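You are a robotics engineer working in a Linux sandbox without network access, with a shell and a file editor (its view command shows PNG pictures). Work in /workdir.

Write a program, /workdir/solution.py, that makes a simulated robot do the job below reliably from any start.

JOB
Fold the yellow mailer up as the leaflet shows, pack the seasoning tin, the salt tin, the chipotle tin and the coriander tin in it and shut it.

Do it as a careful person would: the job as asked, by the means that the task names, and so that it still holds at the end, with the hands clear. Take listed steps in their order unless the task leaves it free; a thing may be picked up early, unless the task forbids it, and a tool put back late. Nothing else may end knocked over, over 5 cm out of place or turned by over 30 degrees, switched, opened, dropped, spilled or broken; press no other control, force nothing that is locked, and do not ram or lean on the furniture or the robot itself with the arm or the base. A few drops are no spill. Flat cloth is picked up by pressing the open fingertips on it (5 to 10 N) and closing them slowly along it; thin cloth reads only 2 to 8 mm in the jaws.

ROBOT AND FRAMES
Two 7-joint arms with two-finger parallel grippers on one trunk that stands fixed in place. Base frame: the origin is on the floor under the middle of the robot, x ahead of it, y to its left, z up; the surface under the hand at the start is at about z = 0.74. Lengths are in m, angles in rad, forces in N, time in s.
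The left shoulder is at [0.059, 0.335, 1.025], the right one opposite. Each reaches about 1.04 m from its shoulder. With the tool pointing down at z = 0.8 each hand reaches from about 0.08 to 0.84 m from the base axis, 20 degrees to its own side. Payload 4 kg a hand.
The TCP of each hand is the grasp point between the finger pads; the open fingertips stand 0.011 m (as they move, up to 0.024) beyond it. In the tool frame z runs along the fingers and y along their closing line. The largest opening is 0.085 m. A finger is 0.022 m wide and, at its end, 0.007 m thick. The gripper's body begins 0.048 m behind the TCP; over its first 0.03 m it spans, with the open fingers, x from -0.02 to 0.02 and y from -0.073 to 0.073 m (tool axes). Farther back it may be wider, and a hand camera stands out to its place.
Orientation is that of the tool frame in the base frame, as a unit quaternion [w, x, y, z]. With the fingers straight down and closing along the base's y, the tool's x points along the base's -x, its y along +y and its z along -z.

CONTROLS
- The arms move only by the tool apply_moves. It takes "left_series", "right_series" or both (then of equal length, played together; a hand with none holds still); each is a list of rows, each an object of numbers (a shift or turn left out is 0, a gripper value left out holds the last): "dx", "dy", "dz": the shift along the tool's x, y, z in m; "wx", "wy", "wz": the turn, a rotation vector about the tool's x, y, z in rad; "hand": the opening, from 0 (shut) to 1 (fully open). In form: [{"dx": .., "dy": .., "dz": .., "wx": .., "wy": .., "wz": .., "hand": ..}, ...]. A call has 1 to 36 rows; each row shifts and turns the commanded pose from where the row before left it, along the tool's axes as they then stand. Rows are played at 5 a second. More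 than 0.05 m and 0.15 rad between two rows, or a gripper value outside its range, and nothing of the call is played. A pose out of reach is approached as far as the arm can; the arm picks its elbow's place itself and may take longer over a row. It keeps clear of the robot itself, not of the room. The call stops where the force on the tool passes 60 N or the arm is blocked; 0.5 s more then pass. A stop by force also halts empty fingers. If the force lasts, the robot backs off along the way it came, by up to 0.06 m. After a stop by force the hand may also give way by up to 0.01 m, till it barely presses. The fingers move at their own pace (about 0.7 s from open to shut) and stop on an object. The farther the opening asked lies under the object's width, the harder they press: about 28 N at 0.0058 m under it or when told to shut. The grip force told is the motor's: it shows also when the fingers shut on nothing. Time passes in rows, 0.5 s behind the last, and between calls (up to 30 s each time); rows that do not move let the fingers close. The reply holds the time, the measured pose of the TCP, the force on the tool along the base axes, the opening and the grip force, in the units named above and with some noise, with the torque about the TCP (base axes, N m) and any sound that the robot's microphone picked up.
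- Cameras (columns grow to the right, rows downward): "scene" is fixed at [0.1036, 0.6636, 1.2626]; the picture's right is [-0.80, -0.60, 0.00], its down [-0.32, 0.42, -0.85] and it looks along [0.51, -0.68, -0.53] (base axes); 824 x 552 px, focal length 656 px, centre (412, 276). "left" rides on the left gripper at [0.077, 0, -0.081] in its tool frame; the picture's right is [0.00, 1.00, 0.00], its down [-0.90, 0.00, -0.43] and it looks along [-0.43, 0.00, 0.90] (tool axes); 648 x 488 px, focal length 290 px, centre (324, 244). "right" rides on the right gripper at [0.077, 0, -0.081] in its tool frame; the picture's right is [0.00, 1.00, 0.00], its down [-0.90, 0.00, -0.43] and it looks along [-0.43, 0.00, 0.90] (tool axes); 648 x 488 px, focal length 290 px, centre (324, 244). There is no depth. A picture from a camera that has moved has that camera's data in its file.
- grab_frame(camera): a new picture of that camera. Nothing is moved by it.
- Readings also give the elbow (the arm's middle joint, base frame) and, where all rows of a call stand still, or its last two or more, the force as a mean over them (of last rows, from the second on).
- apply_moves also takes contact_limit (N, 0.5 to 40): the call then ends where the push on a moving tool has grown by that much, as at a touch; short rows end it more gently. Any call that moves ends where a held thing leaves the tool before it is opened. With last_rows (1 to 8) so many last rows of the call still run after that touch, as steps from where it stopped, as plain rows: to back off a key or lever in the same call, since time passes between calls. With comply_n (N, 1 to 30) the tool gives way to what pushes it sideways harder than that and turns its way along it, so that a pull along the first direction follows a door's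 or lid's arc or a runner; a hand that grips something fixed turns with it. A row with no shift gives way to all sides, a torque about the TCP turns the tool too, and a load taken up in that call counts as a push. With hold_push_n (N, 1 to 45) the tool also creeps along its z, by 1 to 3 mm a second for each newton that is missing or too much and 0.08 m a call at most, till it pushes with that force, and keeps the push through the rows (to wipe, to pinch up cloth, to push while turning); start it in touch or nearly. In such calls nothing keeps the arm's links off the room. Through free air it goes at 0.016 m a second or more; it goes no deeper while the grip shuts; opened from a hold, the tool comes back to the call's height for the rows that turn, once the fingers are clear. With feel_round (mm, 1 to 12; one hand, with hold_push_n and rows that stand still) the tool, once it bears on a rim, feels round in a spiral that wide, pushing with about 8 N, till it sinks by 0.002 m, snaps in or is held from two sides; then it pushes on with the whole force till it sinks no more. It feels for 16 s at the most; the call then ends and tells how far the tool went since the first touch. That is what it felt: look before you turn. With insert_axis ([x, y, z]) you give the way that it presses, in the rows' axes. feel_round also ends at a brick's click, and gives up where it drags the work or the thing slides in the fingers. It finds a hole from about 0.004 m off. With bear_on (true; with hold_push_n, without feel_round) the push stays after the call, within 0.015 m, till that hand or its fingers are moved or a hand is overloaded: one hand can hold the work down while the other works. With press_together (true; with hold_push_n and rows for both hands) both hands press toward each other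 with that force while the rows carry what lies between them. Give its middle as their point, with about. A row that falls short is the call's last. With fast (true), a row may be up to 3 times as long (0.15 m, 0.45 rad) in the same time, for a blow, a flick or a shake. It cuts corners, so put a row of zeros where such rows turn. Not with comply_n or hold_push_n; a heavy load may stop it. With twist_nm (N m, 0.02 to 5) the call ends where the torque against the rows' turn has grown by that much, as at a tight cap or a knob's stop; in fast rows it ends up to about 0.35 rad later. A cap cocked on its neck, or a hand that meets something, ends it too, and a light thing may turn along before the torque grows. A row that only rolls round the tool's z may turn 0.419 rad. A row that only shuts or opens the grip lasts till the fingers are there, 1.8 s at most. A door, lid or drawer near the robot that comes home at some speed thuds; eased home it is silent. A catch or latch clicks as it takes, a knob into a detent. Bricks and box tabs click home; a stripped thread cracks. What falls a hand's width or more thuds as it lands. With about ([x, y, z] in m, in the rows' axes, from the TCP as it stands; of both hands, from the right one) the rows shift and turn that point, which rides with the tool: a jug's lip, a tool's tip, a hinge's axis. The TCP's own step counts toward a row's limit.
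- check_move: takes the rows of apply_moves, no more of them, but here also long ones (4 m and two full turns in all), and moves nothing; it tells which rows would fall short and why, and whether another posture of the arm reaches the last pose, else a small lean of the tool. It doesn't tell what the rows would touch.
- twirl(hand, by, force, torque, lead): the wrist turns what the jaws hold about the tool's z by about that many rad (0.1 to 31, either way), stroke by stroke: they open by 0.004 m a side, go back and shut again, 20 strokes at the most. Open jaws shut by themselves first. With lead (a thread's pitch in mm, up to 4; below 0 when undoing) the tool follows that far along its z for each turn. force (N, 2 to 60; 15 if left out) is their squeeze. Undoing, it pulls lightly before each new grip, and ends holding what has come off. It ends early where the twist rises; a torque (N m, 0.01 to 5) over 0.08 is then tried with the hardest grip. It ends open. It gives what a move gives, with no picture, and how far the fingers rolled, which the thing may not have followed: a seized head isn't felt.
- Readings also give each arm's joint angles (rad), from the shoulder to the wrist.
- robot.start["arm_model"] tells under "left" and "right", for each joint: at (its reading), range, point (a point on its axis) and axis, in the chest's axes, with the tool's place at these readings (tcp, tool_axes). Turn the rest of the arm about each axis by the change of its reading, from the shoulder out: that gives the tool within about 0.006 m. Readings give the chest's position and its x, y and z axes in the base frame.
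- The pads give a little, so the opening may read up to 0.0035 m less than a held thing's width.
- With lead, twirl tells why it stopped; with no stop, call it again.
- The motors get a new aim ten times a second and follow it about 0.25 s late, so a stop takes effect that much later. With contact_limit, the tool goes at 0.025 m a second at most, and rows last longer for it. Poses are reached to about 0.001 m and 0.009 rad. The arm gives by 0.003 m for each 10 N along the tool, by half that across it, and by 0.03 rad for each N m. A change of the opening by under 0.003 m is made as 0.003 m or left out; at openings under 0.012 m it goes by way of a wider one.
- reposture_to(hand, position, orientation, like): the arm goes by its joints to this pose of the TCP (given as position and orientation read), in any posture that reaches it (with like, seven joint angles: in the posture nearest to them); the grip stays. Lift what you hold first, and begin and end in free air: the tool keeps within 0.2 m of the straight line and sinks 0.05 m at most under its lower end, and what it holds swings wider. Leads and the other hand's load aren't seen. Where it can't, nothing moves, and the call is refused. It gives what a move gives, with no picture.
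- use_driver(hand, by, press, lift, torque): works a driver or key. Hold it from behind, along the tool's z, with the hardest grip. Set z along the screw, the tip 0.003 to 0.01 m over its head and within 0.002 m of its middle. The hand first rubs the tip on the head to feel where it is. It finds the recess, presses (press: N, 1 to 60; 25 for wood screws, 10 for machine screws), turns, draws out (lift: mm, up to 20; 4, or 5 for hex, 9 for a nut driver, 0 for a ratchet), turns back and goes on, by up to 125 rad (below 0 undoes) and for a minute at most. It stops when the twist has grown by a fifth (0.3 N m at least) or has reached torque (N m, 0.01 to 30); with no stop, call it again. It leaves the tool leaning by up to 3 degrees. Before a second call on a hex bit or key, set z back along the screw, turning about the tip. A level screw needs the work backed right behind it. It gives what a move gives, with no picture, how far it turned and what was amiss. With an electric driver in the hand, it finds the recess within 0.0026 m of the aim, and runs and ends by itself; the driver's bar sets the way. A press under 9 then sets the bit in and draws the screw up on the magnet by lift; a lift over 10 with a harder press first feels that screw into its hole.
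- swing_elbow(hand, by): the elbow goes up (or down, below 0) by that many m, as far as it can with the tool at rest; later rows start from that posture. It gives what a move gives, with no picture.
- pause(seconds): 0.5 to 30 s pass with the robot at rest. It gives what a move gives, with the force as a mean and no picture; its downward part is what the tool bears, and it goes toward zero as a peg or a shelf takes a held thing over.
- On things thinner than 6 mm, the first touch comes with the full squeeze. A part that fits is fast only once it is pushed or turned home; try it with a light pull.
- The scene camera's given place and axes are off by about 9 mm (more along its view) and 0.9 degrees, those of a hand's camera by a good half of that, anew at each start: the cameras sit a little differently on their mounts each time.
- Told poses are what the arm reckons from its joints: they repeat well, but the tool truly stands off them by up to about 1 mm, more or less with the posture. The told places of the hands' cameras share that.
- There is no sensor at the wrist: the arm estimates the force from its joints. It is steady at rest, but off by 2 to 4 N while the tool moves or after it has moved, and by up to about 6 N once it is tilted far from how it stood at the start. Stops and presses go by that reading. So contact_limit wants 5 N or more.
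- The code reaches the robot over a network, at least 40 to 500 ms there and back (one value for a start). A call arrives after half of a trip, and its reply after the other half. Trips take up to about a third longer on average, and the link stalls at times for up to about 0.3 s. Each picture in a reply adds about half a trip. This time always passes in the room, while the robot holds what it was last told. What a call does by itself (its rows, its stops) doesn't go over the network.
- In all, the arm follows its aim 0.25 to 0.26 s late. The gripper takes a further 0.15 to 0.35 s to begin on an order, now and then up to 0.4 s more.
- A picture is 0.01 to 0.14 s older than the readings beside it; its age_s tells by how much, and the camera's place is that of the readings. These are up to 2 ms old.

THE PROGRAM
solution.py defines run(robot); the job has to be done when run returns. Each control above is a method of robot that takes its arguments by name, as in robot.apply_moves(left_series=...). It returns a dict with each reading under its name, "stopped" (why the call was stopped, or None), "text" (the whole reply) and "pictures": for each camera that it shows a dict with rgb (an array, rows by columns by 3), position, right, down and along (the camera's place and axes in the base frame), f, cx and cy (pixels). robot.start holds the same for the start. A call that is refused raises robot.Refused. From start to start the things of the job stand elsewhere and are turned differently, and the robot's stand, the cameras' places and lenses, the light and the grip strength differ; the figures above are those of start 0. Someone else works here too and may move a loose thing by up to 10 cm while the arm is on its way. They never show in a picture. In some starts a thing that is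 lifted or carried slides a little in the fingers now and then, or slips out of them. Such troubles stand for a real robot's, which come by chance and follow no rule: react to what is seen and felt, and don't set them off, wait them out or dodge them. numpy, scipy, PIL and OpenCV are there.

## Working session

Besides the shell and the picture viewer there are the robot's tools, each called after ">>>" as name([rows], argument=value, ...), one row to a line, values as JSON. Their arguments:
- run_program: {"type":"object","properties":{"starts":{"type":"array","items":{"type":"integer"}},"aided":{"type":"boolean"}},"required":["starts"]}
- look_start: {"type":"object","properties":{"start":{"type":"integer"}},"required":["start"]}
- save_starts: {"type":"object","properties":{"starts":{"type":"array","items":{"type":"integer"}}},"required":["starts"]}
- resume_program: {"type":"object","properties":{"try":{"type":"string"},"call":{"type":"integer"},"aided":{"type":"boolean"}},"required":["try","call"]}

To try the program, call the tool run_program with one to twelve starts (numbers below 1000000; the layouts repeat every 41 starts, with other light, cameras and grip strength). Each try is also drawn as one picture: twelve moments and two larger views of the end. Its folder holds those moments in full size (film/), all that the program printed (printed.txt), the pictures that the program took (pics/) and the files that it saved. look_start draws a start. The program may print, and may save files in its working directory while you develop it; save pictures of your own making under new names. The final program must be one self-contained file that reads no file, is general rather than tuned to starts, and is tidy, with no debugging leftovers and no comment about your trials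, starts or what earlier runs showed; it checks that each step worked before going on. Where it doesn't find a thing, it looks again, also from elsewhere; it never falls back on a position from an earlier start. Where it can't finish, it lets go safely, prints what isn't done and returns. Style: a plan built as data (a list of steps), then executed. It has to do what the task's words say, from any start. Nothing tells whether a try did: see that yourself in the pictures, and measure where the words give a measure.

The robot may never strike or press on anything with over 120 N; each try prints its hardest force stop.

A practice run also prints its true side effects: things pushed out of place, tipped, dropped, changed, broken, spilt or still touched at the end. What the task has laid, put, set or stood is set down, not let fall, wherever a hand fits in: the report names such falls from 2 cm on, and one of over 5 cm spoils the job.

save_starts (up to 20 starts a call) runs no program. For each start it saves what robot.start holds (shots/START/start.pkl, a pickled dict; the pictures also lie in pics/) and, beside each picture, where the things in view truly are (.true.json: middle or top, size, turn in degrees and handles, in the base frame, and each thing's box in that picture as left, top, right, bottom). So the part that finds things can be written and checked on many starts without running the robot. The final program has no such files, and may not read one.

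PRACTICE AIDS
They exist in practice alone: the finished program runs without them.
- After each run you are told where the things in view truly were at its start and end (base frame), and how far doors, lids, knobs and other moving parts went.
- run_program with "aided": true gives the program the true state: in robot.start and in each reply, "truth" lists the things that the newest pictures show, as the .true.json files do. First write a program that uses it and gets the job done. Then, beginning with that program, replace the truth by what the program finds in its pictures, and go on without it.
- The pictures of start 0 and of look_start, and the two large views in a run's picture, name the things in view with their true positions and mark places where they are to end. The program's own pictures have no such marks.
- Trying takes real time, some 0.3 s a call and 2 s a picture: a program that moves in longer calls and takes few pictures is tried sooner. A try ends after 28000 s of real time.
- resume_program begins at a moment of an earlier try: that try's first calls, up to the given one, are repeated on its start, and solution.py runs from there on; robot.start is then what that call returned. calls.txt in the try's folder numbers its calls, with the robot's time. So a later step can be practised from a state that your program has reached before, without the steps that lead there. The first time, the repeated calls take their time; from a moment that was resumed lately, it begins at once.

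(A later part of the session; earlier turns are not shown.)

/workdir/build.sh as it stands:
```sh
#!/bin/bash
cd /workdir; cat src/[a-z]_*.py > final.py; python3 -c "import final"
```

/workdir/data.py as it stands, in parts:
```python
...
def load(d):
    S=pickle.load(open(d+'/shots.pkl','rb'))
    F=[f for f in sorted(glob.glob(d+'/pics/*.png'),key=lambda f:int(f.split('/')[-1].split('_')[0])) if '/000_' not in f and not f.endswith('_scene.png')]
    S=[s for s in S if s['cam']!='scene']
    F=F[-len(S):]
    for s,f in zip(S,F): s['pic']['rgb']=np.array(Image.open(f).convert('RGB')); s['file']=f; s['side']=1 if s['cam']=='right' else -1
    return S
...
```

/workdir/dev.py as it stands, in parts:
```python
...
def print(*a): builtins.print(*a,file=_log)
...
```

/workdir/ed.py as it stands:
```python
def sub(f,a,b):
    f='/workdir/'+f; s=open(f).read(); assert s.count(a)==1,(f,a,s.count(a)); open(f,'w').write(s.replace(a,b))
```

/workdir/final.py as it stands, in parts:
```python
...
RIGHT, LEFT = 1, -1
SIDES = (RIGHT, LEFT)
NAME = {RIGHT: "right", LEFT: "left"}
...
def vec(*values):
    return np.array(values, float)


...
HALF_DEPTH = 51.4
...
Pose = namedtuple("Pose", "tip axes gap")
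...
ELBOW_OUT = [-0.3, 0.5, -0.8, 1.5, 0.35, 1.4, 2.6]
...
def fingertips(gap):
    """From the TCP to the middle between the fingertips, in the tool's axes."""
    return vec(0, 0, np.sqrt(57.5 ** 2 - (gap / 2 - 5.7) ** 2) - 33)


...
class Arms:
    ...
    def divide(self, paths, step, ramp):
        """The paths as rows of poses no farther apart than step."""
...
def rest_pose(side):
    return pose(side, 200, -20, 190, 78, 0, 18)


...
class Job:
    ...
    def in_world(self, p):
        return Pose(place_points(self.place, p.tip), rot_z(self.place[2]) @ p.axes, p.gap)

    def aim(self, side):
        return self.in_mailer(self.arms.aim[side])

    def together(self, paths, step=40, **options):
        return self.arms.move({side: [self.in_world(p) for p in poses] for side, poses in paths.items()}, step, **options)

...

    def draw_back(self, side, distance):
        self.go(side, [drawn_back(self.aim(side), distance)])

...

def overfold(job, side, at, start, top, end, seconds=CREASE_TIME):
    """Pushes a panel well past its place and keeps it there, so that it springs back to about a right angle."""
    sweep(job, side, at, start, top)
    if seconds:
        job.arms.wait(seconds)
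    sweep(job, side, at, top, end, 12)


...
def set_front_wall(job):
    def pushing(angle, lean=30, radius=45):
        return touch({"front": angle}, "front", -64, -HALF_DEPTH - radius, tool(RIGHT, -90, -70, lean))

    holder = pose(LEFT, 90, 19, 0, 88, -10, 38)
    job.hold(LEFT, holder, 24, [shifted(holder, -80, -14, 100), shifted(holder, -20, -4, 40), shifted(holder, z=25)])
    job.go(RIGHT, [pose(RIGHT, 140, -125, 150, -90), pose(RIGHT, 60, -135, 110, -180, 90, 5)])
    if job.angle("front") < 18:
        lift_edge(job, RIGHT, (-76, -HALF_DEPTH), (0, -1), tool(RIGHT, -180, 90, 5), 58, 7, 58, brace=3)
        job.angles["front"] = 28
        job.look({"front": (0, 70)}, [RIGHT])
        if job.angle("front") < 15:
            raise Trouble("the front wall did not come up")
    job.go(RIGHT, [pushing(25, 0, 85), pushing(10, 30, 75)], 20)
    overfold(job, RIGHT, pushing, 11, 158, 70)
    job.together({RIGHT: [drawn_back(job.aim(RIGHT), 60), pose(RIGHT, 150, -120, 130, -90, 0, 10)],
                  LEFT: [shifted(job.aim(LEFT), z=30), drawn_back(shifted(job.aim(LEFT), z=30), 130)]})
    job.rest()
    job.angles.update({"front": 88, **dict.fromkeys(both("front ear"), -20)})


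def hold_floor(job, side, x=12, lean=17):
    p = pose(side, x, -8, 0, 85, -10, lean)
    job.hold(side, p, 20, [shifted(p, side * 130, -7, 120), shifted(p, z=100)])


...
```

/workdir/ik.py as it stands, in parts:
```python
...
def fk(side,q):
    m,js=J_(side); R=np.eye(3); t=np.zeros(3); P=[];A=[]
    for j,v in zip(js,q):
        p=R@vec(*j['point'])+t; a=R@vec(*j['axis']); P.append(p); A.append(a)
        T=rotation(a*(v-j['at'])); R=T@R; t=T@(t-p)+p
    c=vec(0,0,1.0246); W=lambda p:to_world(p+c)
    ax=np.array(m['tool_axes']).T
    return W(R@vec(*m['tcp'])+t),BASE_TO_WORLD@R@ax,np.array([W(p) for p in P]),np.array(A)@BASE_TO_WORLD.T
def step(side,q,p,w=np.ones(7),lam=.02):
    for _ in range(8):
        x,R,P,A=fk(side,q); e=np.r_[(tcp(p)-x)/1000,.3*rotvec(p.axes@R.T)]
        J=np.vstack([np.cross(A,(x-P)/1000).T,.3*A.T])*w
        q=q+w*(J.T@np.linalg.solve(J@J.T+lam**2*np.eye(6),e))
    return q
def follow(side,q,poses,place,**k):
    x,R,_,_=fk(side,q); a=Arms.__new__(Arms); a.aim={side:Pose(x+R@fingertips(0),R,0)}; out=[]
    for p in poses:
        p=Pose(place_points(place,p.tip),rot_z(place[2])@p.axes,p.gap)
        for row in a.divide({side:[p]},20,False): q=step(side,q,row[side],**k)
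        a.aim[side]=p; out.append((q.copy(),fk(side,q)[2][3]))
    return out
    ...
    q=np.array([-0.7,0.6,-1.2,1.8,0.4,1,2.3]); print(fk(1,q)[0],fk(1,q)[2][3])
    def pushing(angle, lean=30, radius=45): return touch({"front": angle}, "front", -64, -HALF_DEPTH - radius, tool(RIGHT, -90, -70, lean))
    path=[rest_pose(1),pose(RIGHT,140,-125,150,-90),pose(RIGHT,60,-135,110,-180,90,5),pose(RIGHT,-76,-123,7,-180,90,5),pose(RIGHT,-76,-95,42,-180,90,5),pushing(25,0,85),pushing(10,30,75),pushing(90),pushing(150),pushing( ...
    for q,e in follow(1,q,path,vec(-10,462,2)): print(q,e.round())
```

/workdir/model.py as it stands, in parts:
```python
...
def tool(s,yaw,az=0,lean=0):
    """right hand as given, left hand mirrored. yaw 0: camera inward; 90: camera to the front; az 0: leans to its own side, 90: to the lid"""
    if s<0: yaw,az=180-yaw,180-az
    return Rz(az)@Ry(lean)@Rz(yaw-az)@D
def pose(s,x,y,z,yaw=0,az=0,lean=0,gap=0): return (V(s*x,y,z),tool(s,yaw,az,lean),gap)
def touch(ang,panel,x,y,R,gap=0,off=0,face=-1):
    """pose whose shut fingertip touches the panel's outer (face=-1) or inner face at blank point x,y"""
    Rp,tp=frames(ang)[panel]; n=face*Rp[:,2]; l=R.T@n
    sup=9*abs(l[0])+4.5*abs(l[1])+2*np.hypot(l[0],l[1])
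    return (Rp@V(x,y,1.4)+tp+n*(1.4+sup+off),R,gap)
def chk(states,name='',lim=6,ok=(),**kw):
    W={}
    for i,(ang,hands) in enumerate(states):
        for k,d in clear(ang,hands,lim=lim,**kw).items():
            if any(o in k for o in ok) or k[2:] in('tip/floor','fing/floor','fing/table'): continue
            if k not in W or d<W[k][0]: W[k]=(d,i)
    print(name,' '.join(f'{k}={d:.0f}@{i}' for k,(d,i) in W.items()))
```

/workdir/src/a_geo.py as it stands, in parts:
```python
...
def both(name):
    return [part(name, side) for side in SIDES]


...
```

```bash
cd /workdir && cat >> ik.py <<'EOF'
import model as M
def old(a):
    o={}
    for n,v in a.items():
        w=n.split()
        if w[0] in('left','right'): o[{'front':'fear','back':'bear'}.get(w[1],w[1])+w[0][0].upper()]=v
        else: o[n]=v
    return o
Q0=np.array([-0.5,0.45,-0.8,1.8,0.1,1.0,2.55])
def arm(side,path,cY,q=Q0):
    out=follow(side,q,[rest_pose(side)]+path,vec(0,cY,0)); Q=np.array([o[0] for o in out]); E=np.array([o[1] for o in out])
    i=np.hypot(E[:,0],E[:,1]).argmin()
    return f'el{E[i].round()} |q|max{abs(Q).max(0).round(1)} minq6 {Q[:,5].min():.1f}'
EOF
cat > /tmp/a.py <<'EOF'
import sys; sys.path.insert(0,'/workdir')
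from ik import *
np.set_printoptions(precision=1,suppress=True,linewidth=200)
H=pose(LEFT,90,19,8,88,-10,38)
for yaw,az,lean in ((-90,-70,30),(-180,-45,25),(-180,-30,25),(-180,-60,18),(-180,-90,12),(-135,-45,28),(-150,-45,25)):
    def pushing(angle, lean=lean, radius=45): return touch({"front": angle}, "front", -64, -HALF_DEPTH - radius, tool(RIGHT, yaw, az, lean))
    path=[pose(RIGHT,140,-125,150,-90),pose(RIGHT,60,-135,110,-180,90,5),pose(RIGHT,-76,-123,7,-180,90,5),pushing(25,0,85),pushing(10,lean,75),pushing(90),pushing(150)]
    print(yaw,az,lean,arm(1,path,435))
    M.chk([(old({'back':80,'front':t,'left back ear':-15,'right back ear':-15,**dict.fromkeys(both('front ear'),-max(0,t-134)*1.5)}),{1:pushing(t),-1:H}) for t in (60,90,120,140,150,158)],'   ',lim=8,ok=('tip/front','fing/front','L.tip','L.fing/outerL'),cx=435)
EOF
python3 /tmp/a.py | grep -v "^\[\|^{"
```

```text
-90 -70 30 el[ 24.  -5. 566.] |q|max[1.8 0.8 0.9 2.2 0.9 0.9 2.7] minq6 -0.1
    L.fing/fearL=7@5 R.tip/L.fing=19@5 R.link/L.cam=20@5 R.palm/L.cam=19@5
-180 -45 25 el[ 84. 148. 615.] |q|max[1.2 0.8 0.9 2.3 0.1 0.9 2.7] minq6 -0.2
    L.fing/fearL=7@5 R.tip/L.fing=18@5
-180 -30 25 el[101. 194. 611.] |q|max[1.1 0.8 0.9 2.3 0.1 0.9 2.7] minq6 -0.2
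    L.fing/fearL=7@5 R.tip/L.fing=19@5
-180 -60 18 el[ 76. 126. 613.] |q|max[1.3 0.8 0.9 2.1 0.1 0.9 2.7] minq6 0.1
    R.box/L.palm=9@5 L.fing/fearL=7@5 R.tip/L.fing=16@5 R.fing/L.fing=19@5 R.box/L.link=19@5
-180 -90 12 el[ 65. 134. 603.] |q|max[1.3 0.8 0.9 2.1 0.1 0.9 2.7] minq6 0.5
    R.link/L.link=13@5 R.link/L.palm=13@5 R.palm/L.link=10@5 R.palm/L.palm=10@5 R.box/L.palm=0@5 R.tip/L.fing=15@5 R.fing/L.link=19@5 R.body/L.palm=9@5 R.box/L.link=10@5 R.box/L.body=11@5 L.fing/fearL=7@5 R.fing/L.fing=16@5
-135 -45 28 el[ 64. 116. 606.] |q|max[1.4 0.8 0.9 2.3 0.5 0.9 2.7] minq6 -0.3
    R.link/L.palm=12@5 R.link/L.link=14@5 L.fing/fearL=7@5 R.palm/L.link=20@5 R.palm/L.palm=16@5
-150 -45 25 el[ 80. 136. 614.] |q|max[1.3 0.8 0.9 2.3 0.3 0.9 2.7] minq6 -0.2
    R.link/L.link=17@5 R.link/L.palm=17@5 R.palm/L.palm=20@5 L.fing/fearL=7@5
```

```bash
cd /workdir && cat > jj.py <<'EOF'
import sys,re,glob,numpy as np
def rd(d):
    R=[]
    for l in open(d+'/joints.txt'):
        v=[np.array(x.split(),float) for x in re.findall(r'\[([^]]*)\]',l)]; R.append((int(l.split()[0]),v))
    return R
if __name__=='__main__':
  for d in sys.argv[1:]:
    R=rd(d); out=d
    for k,o in (('r',0),('l',4)):
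        top=sorted(R,key=lambda r:-abs(r[1][o+2][0]))[:1]; near=min(R,key=lambda r:np.hypot(*r[1][o+2][:2]))
        out+=f' {k}: '+' '.join(f'#{n}{v[o+2].astype(int)}' for n,v in top+[near])
    print(out)
EOF
python3 jj.py runs/058* runs/060*; python3 - <<'EOF'
import pickle,glob,sys
sys.path.insert(0,'/workdir')
from final import *
for d in sorted(glob.glob('/workdir/runs/05[38]*/state_18.pkl')):
    t=pickle.load(open(d,'rb'))['table']; rows=(t.YS>t.edge+30)&(t.YS<t.edge+300); f=t.free[rows].mean(0)>.5
    print(d,t.edge,t.back,t.XS[f].min(),t.XS[f].max())
EOF
```

```text
runs/058_start0 r: #125[669 309 309] #109[ 28  48 578] l: #144[-690  275  328] #188[-230  172  678]
runs/058_start1 r: #136[591 233 567] #4[326  37 705] l: #45[-505  227  629] #1[-243  165  683]
runs/058_start8 r: #200[663 317 290] #184[ 23  87 571] l: #219[-663  316  311] #4[-327   38  705]
runs/060_start8 r: #200[664 317 288] #507[233 327 595] l: #219[-662  317  313] #220[-263  314  613]
/workdir/runs/053_start0/state_18.pkl 325.0 825.0 -615.0 700.0
/workdir/runs/053_start4/state_18.pkl 180.0 600.0 -700.0 635.0
/workdir/runs/058_start0/state_18.pkl 325.0 825.0 -615.0 700.0
/workdir/runs/058_start1/state_18.pkl 230.0 745.0 -565.0 700.0
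/workdir/runs/058_start8/state_18.pkl 375.0 830.0 -620.0 700.0
```

```bash
cd /workdir && cat > fake.py <<'EOF'
"""kinematic stand-in: runs folding steps offline, reports elbow extremes per call"""
import sys,pickle,inspect
from ik import *
import final as F
np.set_printoptions(precision=1,suppress=True,linewidth=200)
LIM=np.array([3.05,2.2,3.05,2.53,3.05,2.04,3.05])
MIR={1:np.ones(7),-1:np.ones(7)}
class FA(Arms):
    def __init__(s,q): s.q=q; s.clicks=0; s.aim={}; s.log=[]
    def measured(s,side): return s.aim[side]._replace(gap=max(s.aim[side].gap,0))
    def adopt(s,side): pass
    def wait(s,t): pass
    def reposture(s,side,goal):
        q=np.array(ELBOW_OUT); x,R,_,_=fk(side,q); a=FA({side:q}); a.aim={side:Pose(x+R@fingertips(0),R,0)}; a.move({side:[goal]}); s.q[side]=a.q[side]; s.aim[side]=goal; return True
    def move(s,paths,step=40,ramp=False,**o):
        for row in s.divide(paths,20,ramp):
            for side,p in row.items():
                q=ikstep(side,s.q[side],p); s.q[side]=q
                fr=[f for f in inspect.stack(0) if f.function not in('move','go','together','sweep','overfold','lift','draw_back','rest','hold','hold_floor')][0]
                s.log.append((fr.function,fr.lineno,side,q,fk(side,q)[2][3],p))
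            s.aim.update(row)
        return False
def ikstep(side,q,p):
    w=np.ones(7)
    for _ in range(3):
        n=step(side,q,p,w); over=abs(n)>LIM
        if not over.any(): break
        w[over]=1e-3
    return np.clip(n,-LIM,LIM)
def job_at(cY,angles,q=None):
    j=Job.__new__(Job); j.place=vec(0,cY,0); j.angles=dict(angles); j.rolled=set(); j.latched=set(); j.look=lambda *a,**k:0; j.measure=lambda *a,**k:None
    j.arms=FA({s:np.array(ELBOW_OUT) for s in SIDES})
    for s in SIDES: j.arms.reposture(s,j.in_world(rest_pose(s)))
    return j
def report(j,name):
    for side in SIDES:
        L=[l for l in j.arms.log if l[2]==side]
        if not L: continue
        far=max(L,key=lambda l:abs(l[4][0])); near=min(L,key=lambda l:np.hypot(*l[4][:2])); Q=abs(np.array([l[3] for l in L])).max(0)
        print(f'{name:14s}{NAME[side][0]} far{far[4].astype(int)}@{far[1]} near{near[4].astype(int)}@{near[1]} q4,5,7={Q[[3,4,6]]} end{j.arms.q[side]}'.replace('  ',' '))
    j.arms.log=[]
STEPS=[('raise',raise_back_wall),('setback',set_back_wall),('front',set_front_wall),('earsR',partial(fold_ears,side=1)),('earsL',partial(fold_ears,side=-1)),('right',partial(right_walls,side=1)),('rollR',partial(roll_side,side=1)),('rollL',partial(roll_side,side=-1)),('flap',bend_flap),('wingR',partial(bend_wing,side=1)),('wingL',partial(bend_wing,side=-1)),('shut',shut_lid)]
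if __name__=='__main__':
    cY=float(sys.argv[1]); j=job_at(cY,{}); print(j.arms.q[1])
    for name,f in STEPS:
        if name=='rollR': j.angles['right inner']=10
        if name=='rollL': j.angles['left inner']=10; j.rolled={1}
        if len(sys.argv)>2:
            for s in SIDES: j.arms.reposture(s,j.in_world(rest_pose(s)))
        f(j); report(j,name)
EOF
python3 - <<'EOF'
import sys; sys.path.insert(0,'/workdir')
from ed import sub
F='src/f_fold.py'
sub(F,'''    def pushing(angle, lean=30, radius=45):
        return touch({"front": angle}, "front", -64, -HALF_DEPTH - radius, tool(RIGHT, -90, -70, lean))''','''    def pushing(angle, lean=25, radius=45):
        return touch({"front": angle}, "front", -64, -HALF_DEPTH - radius, tool(RIGHT, -180, -30, lean))''')
sub(F,'pushing(10, 30, 75)','pushing(10, 25, 75)')
EOF
./build.sh; time python3 fake.py 460 | grep -v '^\[\[\|^ *\['
```

```text
Traceback (most recent call last):
  File "/workdir/fake.py", line 50, in <module>
    f(j); report(j,name)
    ~^^^
  File "/workdir/final.py", line 1087, in raise_back_wall
    job.hold(LEFT, pose(LEFT, -15, 82, 0, 0, 0, 35), 19)
    ~~~~~~~~^^^^^^^^^^^^^^^^^^^^^^^^^^^^^^^^^^^^^^^^^^^^
  File "/workdir/final.py", line 750, in hold
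    raise Trouble("the holding fingers did not land on the board")
final.Trouble: the holding fingers did not land on the board

real	0m0.509s
user	0m0.651s
sys	0m0.052s
```

```bash
cd /workdir && ls && wc -l src/*.py && cat build.sh
```

```text
L
__pycache__
build.sh
data.py
dev.py
devrun.py
ed.py
fake.py
final.py
g2.py
geo.py
ik.py
jj.py
kit.py
model.py
mont.py
pics
rec.py
runs
shots
solution.py
src
st1.py
st2.py
st3.py
start0
summ.py
t1.py
t2.py
vl.py
vm.py
vt.py
xp.py
  144 src/a_geo.py
  152 src/b_arms.py
  350 src/c_eyes.py
  121 src/d_job.py
  272 src/e_prepare.py
  380 src/f_fold.py
   80 src/g_plan.py
 1499 total
#!/bin/bash
cd /workdir; cat src/[a-z]_*.py > final.py; python3 -c "import final"
```

```bash
cd /workdir && cat src/a_geo.py src/b_arms.py
```

```text
"""Folds a flat mailer into a box, packs four tins in it and shuts it.

Lengths are in mm and angles in degrees. The world frame has X to the robot's right, Y ahead and Z up from
the table. The mailer's frame has its origin under the middle of the floor and Y toward the lid. A side is
+1 (right) or -1 (left); hand poses are written for the right hand and mirrored for the left.
"""
import re
from collections import namedtuple
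from functools import partial

import cv2
import numpy as np
from scipy.optimize import least_squares
from scipy.spatial.transform import Rotation

RIGHT, LEFT = 1, -1
SIDES = (RIGHT, LEFT)
NAME = {RIGHT: "right", LEFT: "left"}


class Trouble(Exception):
    """A step did not go as planned."""


# ---------------------------------------------------------------- geometry

def vec(*values):
    return np.array(values, float)


def rotation(rotvec):
    return Rotation.from_rotvec(rotvec).as_matrix()


def rotvec(matrix):
    return Rotation.from_matrix(matrix).as_rotvec()


def rot_x(angle):
    return rotation([np.radians(angle), 0, 0])


def rot_y(angle):
    return rotation([0, np.radians(angle), 0])


def rot_z(angle):
    return rotation([0, 0, np.radians(angle)])


def unit(angle):
    return vec(np.cos(np.radians(angle)), np.sin(np.radians(angle)))


def wrap(angle, period=360):
    return (angle + period / 2) % period - period / 2


def rectangle(x0, x1, y0, y1):
    return [(x0, y0), (x1, y0), (x1, y1), (x0, y1)]


BASE_TO_WORLD = rot_z(90)
TABLE = vec(0, 0, 740)


def to_world(position):
    return BASE_TO_WORLD @ (1000 * np.asarray(position, float)) - TABLE


# ---------------------------------------------------------------- the mailer and the tins

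BOARD = 2.8
HALF_DEPTH = 51.4
Panel = namedtuple("Panel", "parent hinge outward outline")


def part(name, side):
    return f"{NAME[side]} {name}"


def both(name):
    return [part(name, side) for side in SIDES]


def make_panels():
    """The blank's convex panels as they lie flat, each hinged to its parent."""
    flap = [(73, 208.9), (73, 245), (68, 256), (58, 260)]
    ear = [(84.9, 54), (128, 54), (132, 58), (132, 92), (107, 106), (84.9, 106)]
    wing = [(77.2, 112), (89, 115), (101, 122), (111, 131), (119, 141), (125, 153), (125, 178), (92, 201), (77.2, 204)]
    inner = [(153.2, -49), (209.5, -46), (209.5, 46), (153.2, 49)]
    table = [("floor", None, None, None, rectangle(-88.3, 88.3, -51.4, 51.4)),
             ("front", "floor", (0, -51.4), (0, -1), rectangle(-85, 85, -109.5, -51.4)),
             ("back", "floor", (0, 51.4), (0, 1), rectangle(-85, 85, 51.4, 109.2)),
             ("lid", "back", (0, 109.2), (0, 1), rectangle(-77.2, 77.2, 109.2, 208.9)),
             ("flap", "lid", (0, 208.9), (0, 1), flap + [(-x, y) for x, y in flap[::-1]])]
    for side in SIDES:
        for name, parent, outline in (("back ear", "back", ear),
                                      ("front ear", "front", [(x, -y) for x, y in ear]),
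                                      ("wing", "lid", wing),
                                      ("outer", "floor", rectangle(88.3, 146.3, -52.5, 52.5)),
                                      ("top", part("outer", side), rectangle(146.3, 153.2, -49, 49)),
                                      ("inner", part("top", side), inner)):
            table.append((part(name, side), parent, (side * outline[0][0], 0), (side, 0),
                          [(side * x, y) for x, y in outline]))
    panels = {}
    for name, parent, hinge, outward, outline in table:
        outline = np.array(outline, float)
        if cv2.contourArea(outline.astype(np.float32), oriented=True) < 0:
            outline = outline[::-1]
        panels[name] = Panel(parent, hinge, outward, outline)
    return panels


PANELS = make_panels()
TINS = {"seasoning": (34, 70), "chipotle": (34, 70), "salt": (32, 60), "coriander": (32, 60)}
TIN_HEIGHT = 18


def fold(angles):
    """Rotation and shift that carry each panel from the flat blank to its place at these crease angles."""
    frames = {"floor": (np.eye(3), np.zeros(3))}
    for name, panel in PANELS.items():
        if panel.parent:
            axes, shift = frames[panel.parent]
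            if angles.get(name):
                turn = rotation(np.radians(angles[name]) * vec(panel.outward[1], -panel.outward[0], 0))
                hinge = vec(*panel.hinge, BOARD / 2)
                axes, shift = axes @ turn, shift + axes @ (hinge - turn @ hinge)
            frames[name] = (axes, shift)
    return frames


def spot(angles, name, x, y):
    """Where the blank's point (x, y) on a panel gets to."""
    axes, shift = fold(angles)[name]
    return axes @ vec(x, y, BOARD / 2) + shift


def place_points(place, points):
    """Points of a frame that stands at place = (X, Y, yaw), in the world."""
    return points @ rot_z(place[2]).T + vec(place[0], place[1], 0)




# ---------------------------------------------------------------- the arms

Pose = namedtuple("Pose", "tip axes gap")
FULL_GAP = 85
DOWN = np.diag([-1.0, 1.0, -1.0])
ELBOW_OUT = [-0.3, 0.5, -0.8, 1.5, 0.35, 1.4, 2.6]


def tool(side, yaw, azimuth=0, lean=0):
    """Fingers down. Yaw 0 has the camera inward, 90 in front. Azimuth 0 leans the hand outward, 90 ahead."""
    if side == LEFT:
        yaw, azimuth = 180 - yaw, 180 - azimuth
    return rot_z(azimuth) @ rot_y(lean) @ rot_z(yaw - azimuth) @ DOWN


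def pose(side, x, y, z, yaw=0, azimuth=0, lean=0, gap=0):
    return Pose(vec(side * x, y, z), tool(side, yaw, azimuth, lean), gap)


def attitude(side, axes):
    """The tool's lean (a rotation vector) and its yaw, counted within the wrist's range, in radians."""
    _, _, z, w = Rotation.from_matrix(axes @ DOWN).as_quat()
    middle = -50 if side == RIGHT else 230
    yaw = middle + wrap(np.degrees(2 * np.arctan2(z, w)) - middle)
    return vec(*rotvec(axes @ DOWN @ rot_z(-yaw))[:2], np.radians(yaw))


def shifted(p, x=0, y=0, z=0):
    return p._replace(tip=p.tip + vec(x, y, z))


def drawn_back(p, distance):
    return p._replace(tip=p.tip - distance * p.axes[:, 2])


def fingertips(gap):
    """From the TCP to the middle between the fingertips, in the tool's axes."""
    return vec(0, 0, np.sqrt(57.5 ** 2 - (gap / 2 - 5.7) ** 2) - 33)


def tcp(p):
    return p.tip - p.axes @ fingertips(p.gap)


class Arms:
    """Moves the fingertips through poses in the world and keeps the newest readings."""

    def __init__(self, robot):
        self.robot = robot
        self.reply = robot.start
        self.clicks = 0
        self.aim = {side: self.measured(side) for side in SIDES}

    def call(self, control, **arguments):
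        reply = getattr(self.robot, control)(**arguments)
        self.clicks += "click" in reply["text"]
        if "left_position" in reply:
            self.reply = reply
        return reply

    def measured(self, side):
        reading = lambda name: self.reply[f"{NAME[side]}_{name}"]
        axes = BASE_TO_WORLD @ Rotation.from_quat(np.roll(reading("orientation"), -1)).as_matrix()
        gap = min(1000 * reading("finger_gap"), FULL_GAP)
        return Pose(to_world(reading("position")) + axes @ fingertips(gap), axes, gap)

    def force(self, side):
        return BASE_TO_WORLD @ vec(*self.reply[f"{NAME[side]}_force"])

    def adopt(self, side):
        """Takes the measured pose for the commanded one: after a stop, and in free air against drift."""
        now, gap = self.measured(side), self.aim[side].gap
        self.aim[side] = Pose(tcp(now) + now.axes @ fingertips(gap), now.axes, gap)

    def wait(self, seconds):
        self.call("pause", seconds=seconds)

    def divide(self, paths, step, ramp):
        """The paths as rows of poses no farther apart than step."""
        rows, last = [], {side: self.aim[side] for side in paths}
        for goals in zip(*paths.values()):
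            goals = dict(zip(paths, goals))
            turns = {side: attitude(side, goals[side].axes) - attitude(side, last[side].axes) for side in paths}
            length = max(max(np.linalg.norm(tcp(goals[side]) - tcp(last[side])) / step,
                             np.linalg.norm(turns[side]) / 0.12) for side in paths)
            count = max(1, int(np.ceil(length - 1e-6)))
            for share in np.arange(1, count + 1) / count:
                row = {}
                for side, goal in goals.items():
                    start = last[side]
                    *lean, yaw = attitude(side, start.axes) + share * turns[side]
                    axes = rotation([*lean, 0]) @ rotation([0, 0, yaw]) @ DOWN
                    gap = start.gap + share * (goal.gap - start.gap) if ramp else goal.gap
                    row[side] = Pose(tcp(start) + share * (tcp(goal) - tcp(start)) + axes @ fingertips(gap), axes, gap)
                rows.append(row)
            last = goals
        return rows

    def series(self, side, rows):
        series, last = [], self.aim[side]
        for row in rows:
            goal = row[side]
            shift = last.axes.T @ (tcp(goal) - tcp(last)) / 1000
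            values = [*shift, *rotvec(last.axes.T @ goal.axes), np.clip(goal.gap / FULL_GAP, 0, 1)]
            series.append(dict(zip(("dx", "dy", "dz", "wx", "wy", "wz", "hand"), map(float, values))))
            last = goal
        return series

    def move(self, paths, step=40, ramp=False, **options):
        """Plays paths = {side: poses}. Returns whether a touch that the options asked for ended them."""
        rows = self.divide(paths, step, ramp)
        while rows:
            played = rows[:36]
            reply = self.call("apply_moves", **options,
                              **{f"{NAME[side]}_series": self.series(side, played) for side in paths})
            stop = reply["stopped"]
            if stop:
                number = re.search(r"stopped in row (\d+)", reply["text"])
                played = played[:max(1, int(number.group(1)))] if number else played
            self.aim.update(played[-1])
            rows = rows[len(played):]
            missed = [side for side in paths if np.linalg.norm(tcp(self.measured(side)) - tcp(self.aim[side])) > 6]
            short = "out of reach" in reply["text"]
            if stop or short:
                for side in paths:
                    self.adopt(side)
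            if stop and "held thing" in stop:
                rows = self.divide({side: [played[-1][side]] for side in paths}, step, ramp) + rows
            elif stop and "as was asked" in stop:
                return True
            elif stop or (short and missed):
                raise Trouble(stop or "a pose is out of reach")
        return False

    def reaches(self, side, poses):
        rows = self.divide({side: poses}, 100, False)
        rows = rows[::-1][::1 + len(rows) // 36][::-1]
        return "short" not in self.call("check_move", **{f"{NAME[side]}_series": self.series(side, rows)})["text"]

    def reposture(self, side, goal):
        """Goes to a pose in free air by the joints, so that the elbow is out and the wrist unwound."""
        position = BASE_TO_WORLD.T @ (tcp(goal) + TABLE) / 1000
        orientation = np.roll(Rotation.from_matrix(BASE_TO_WORLD.T @ goal.axes).as_quat(), 1)
        try:
            self.call("reposture_to", hand=NAME[side], position=position.tolist(),
                      orientation=orientation.tolist(), like=ELBOW_OUT)
        except self.robot.Refused:
            return False
        self.adopt(side)
        return True
```

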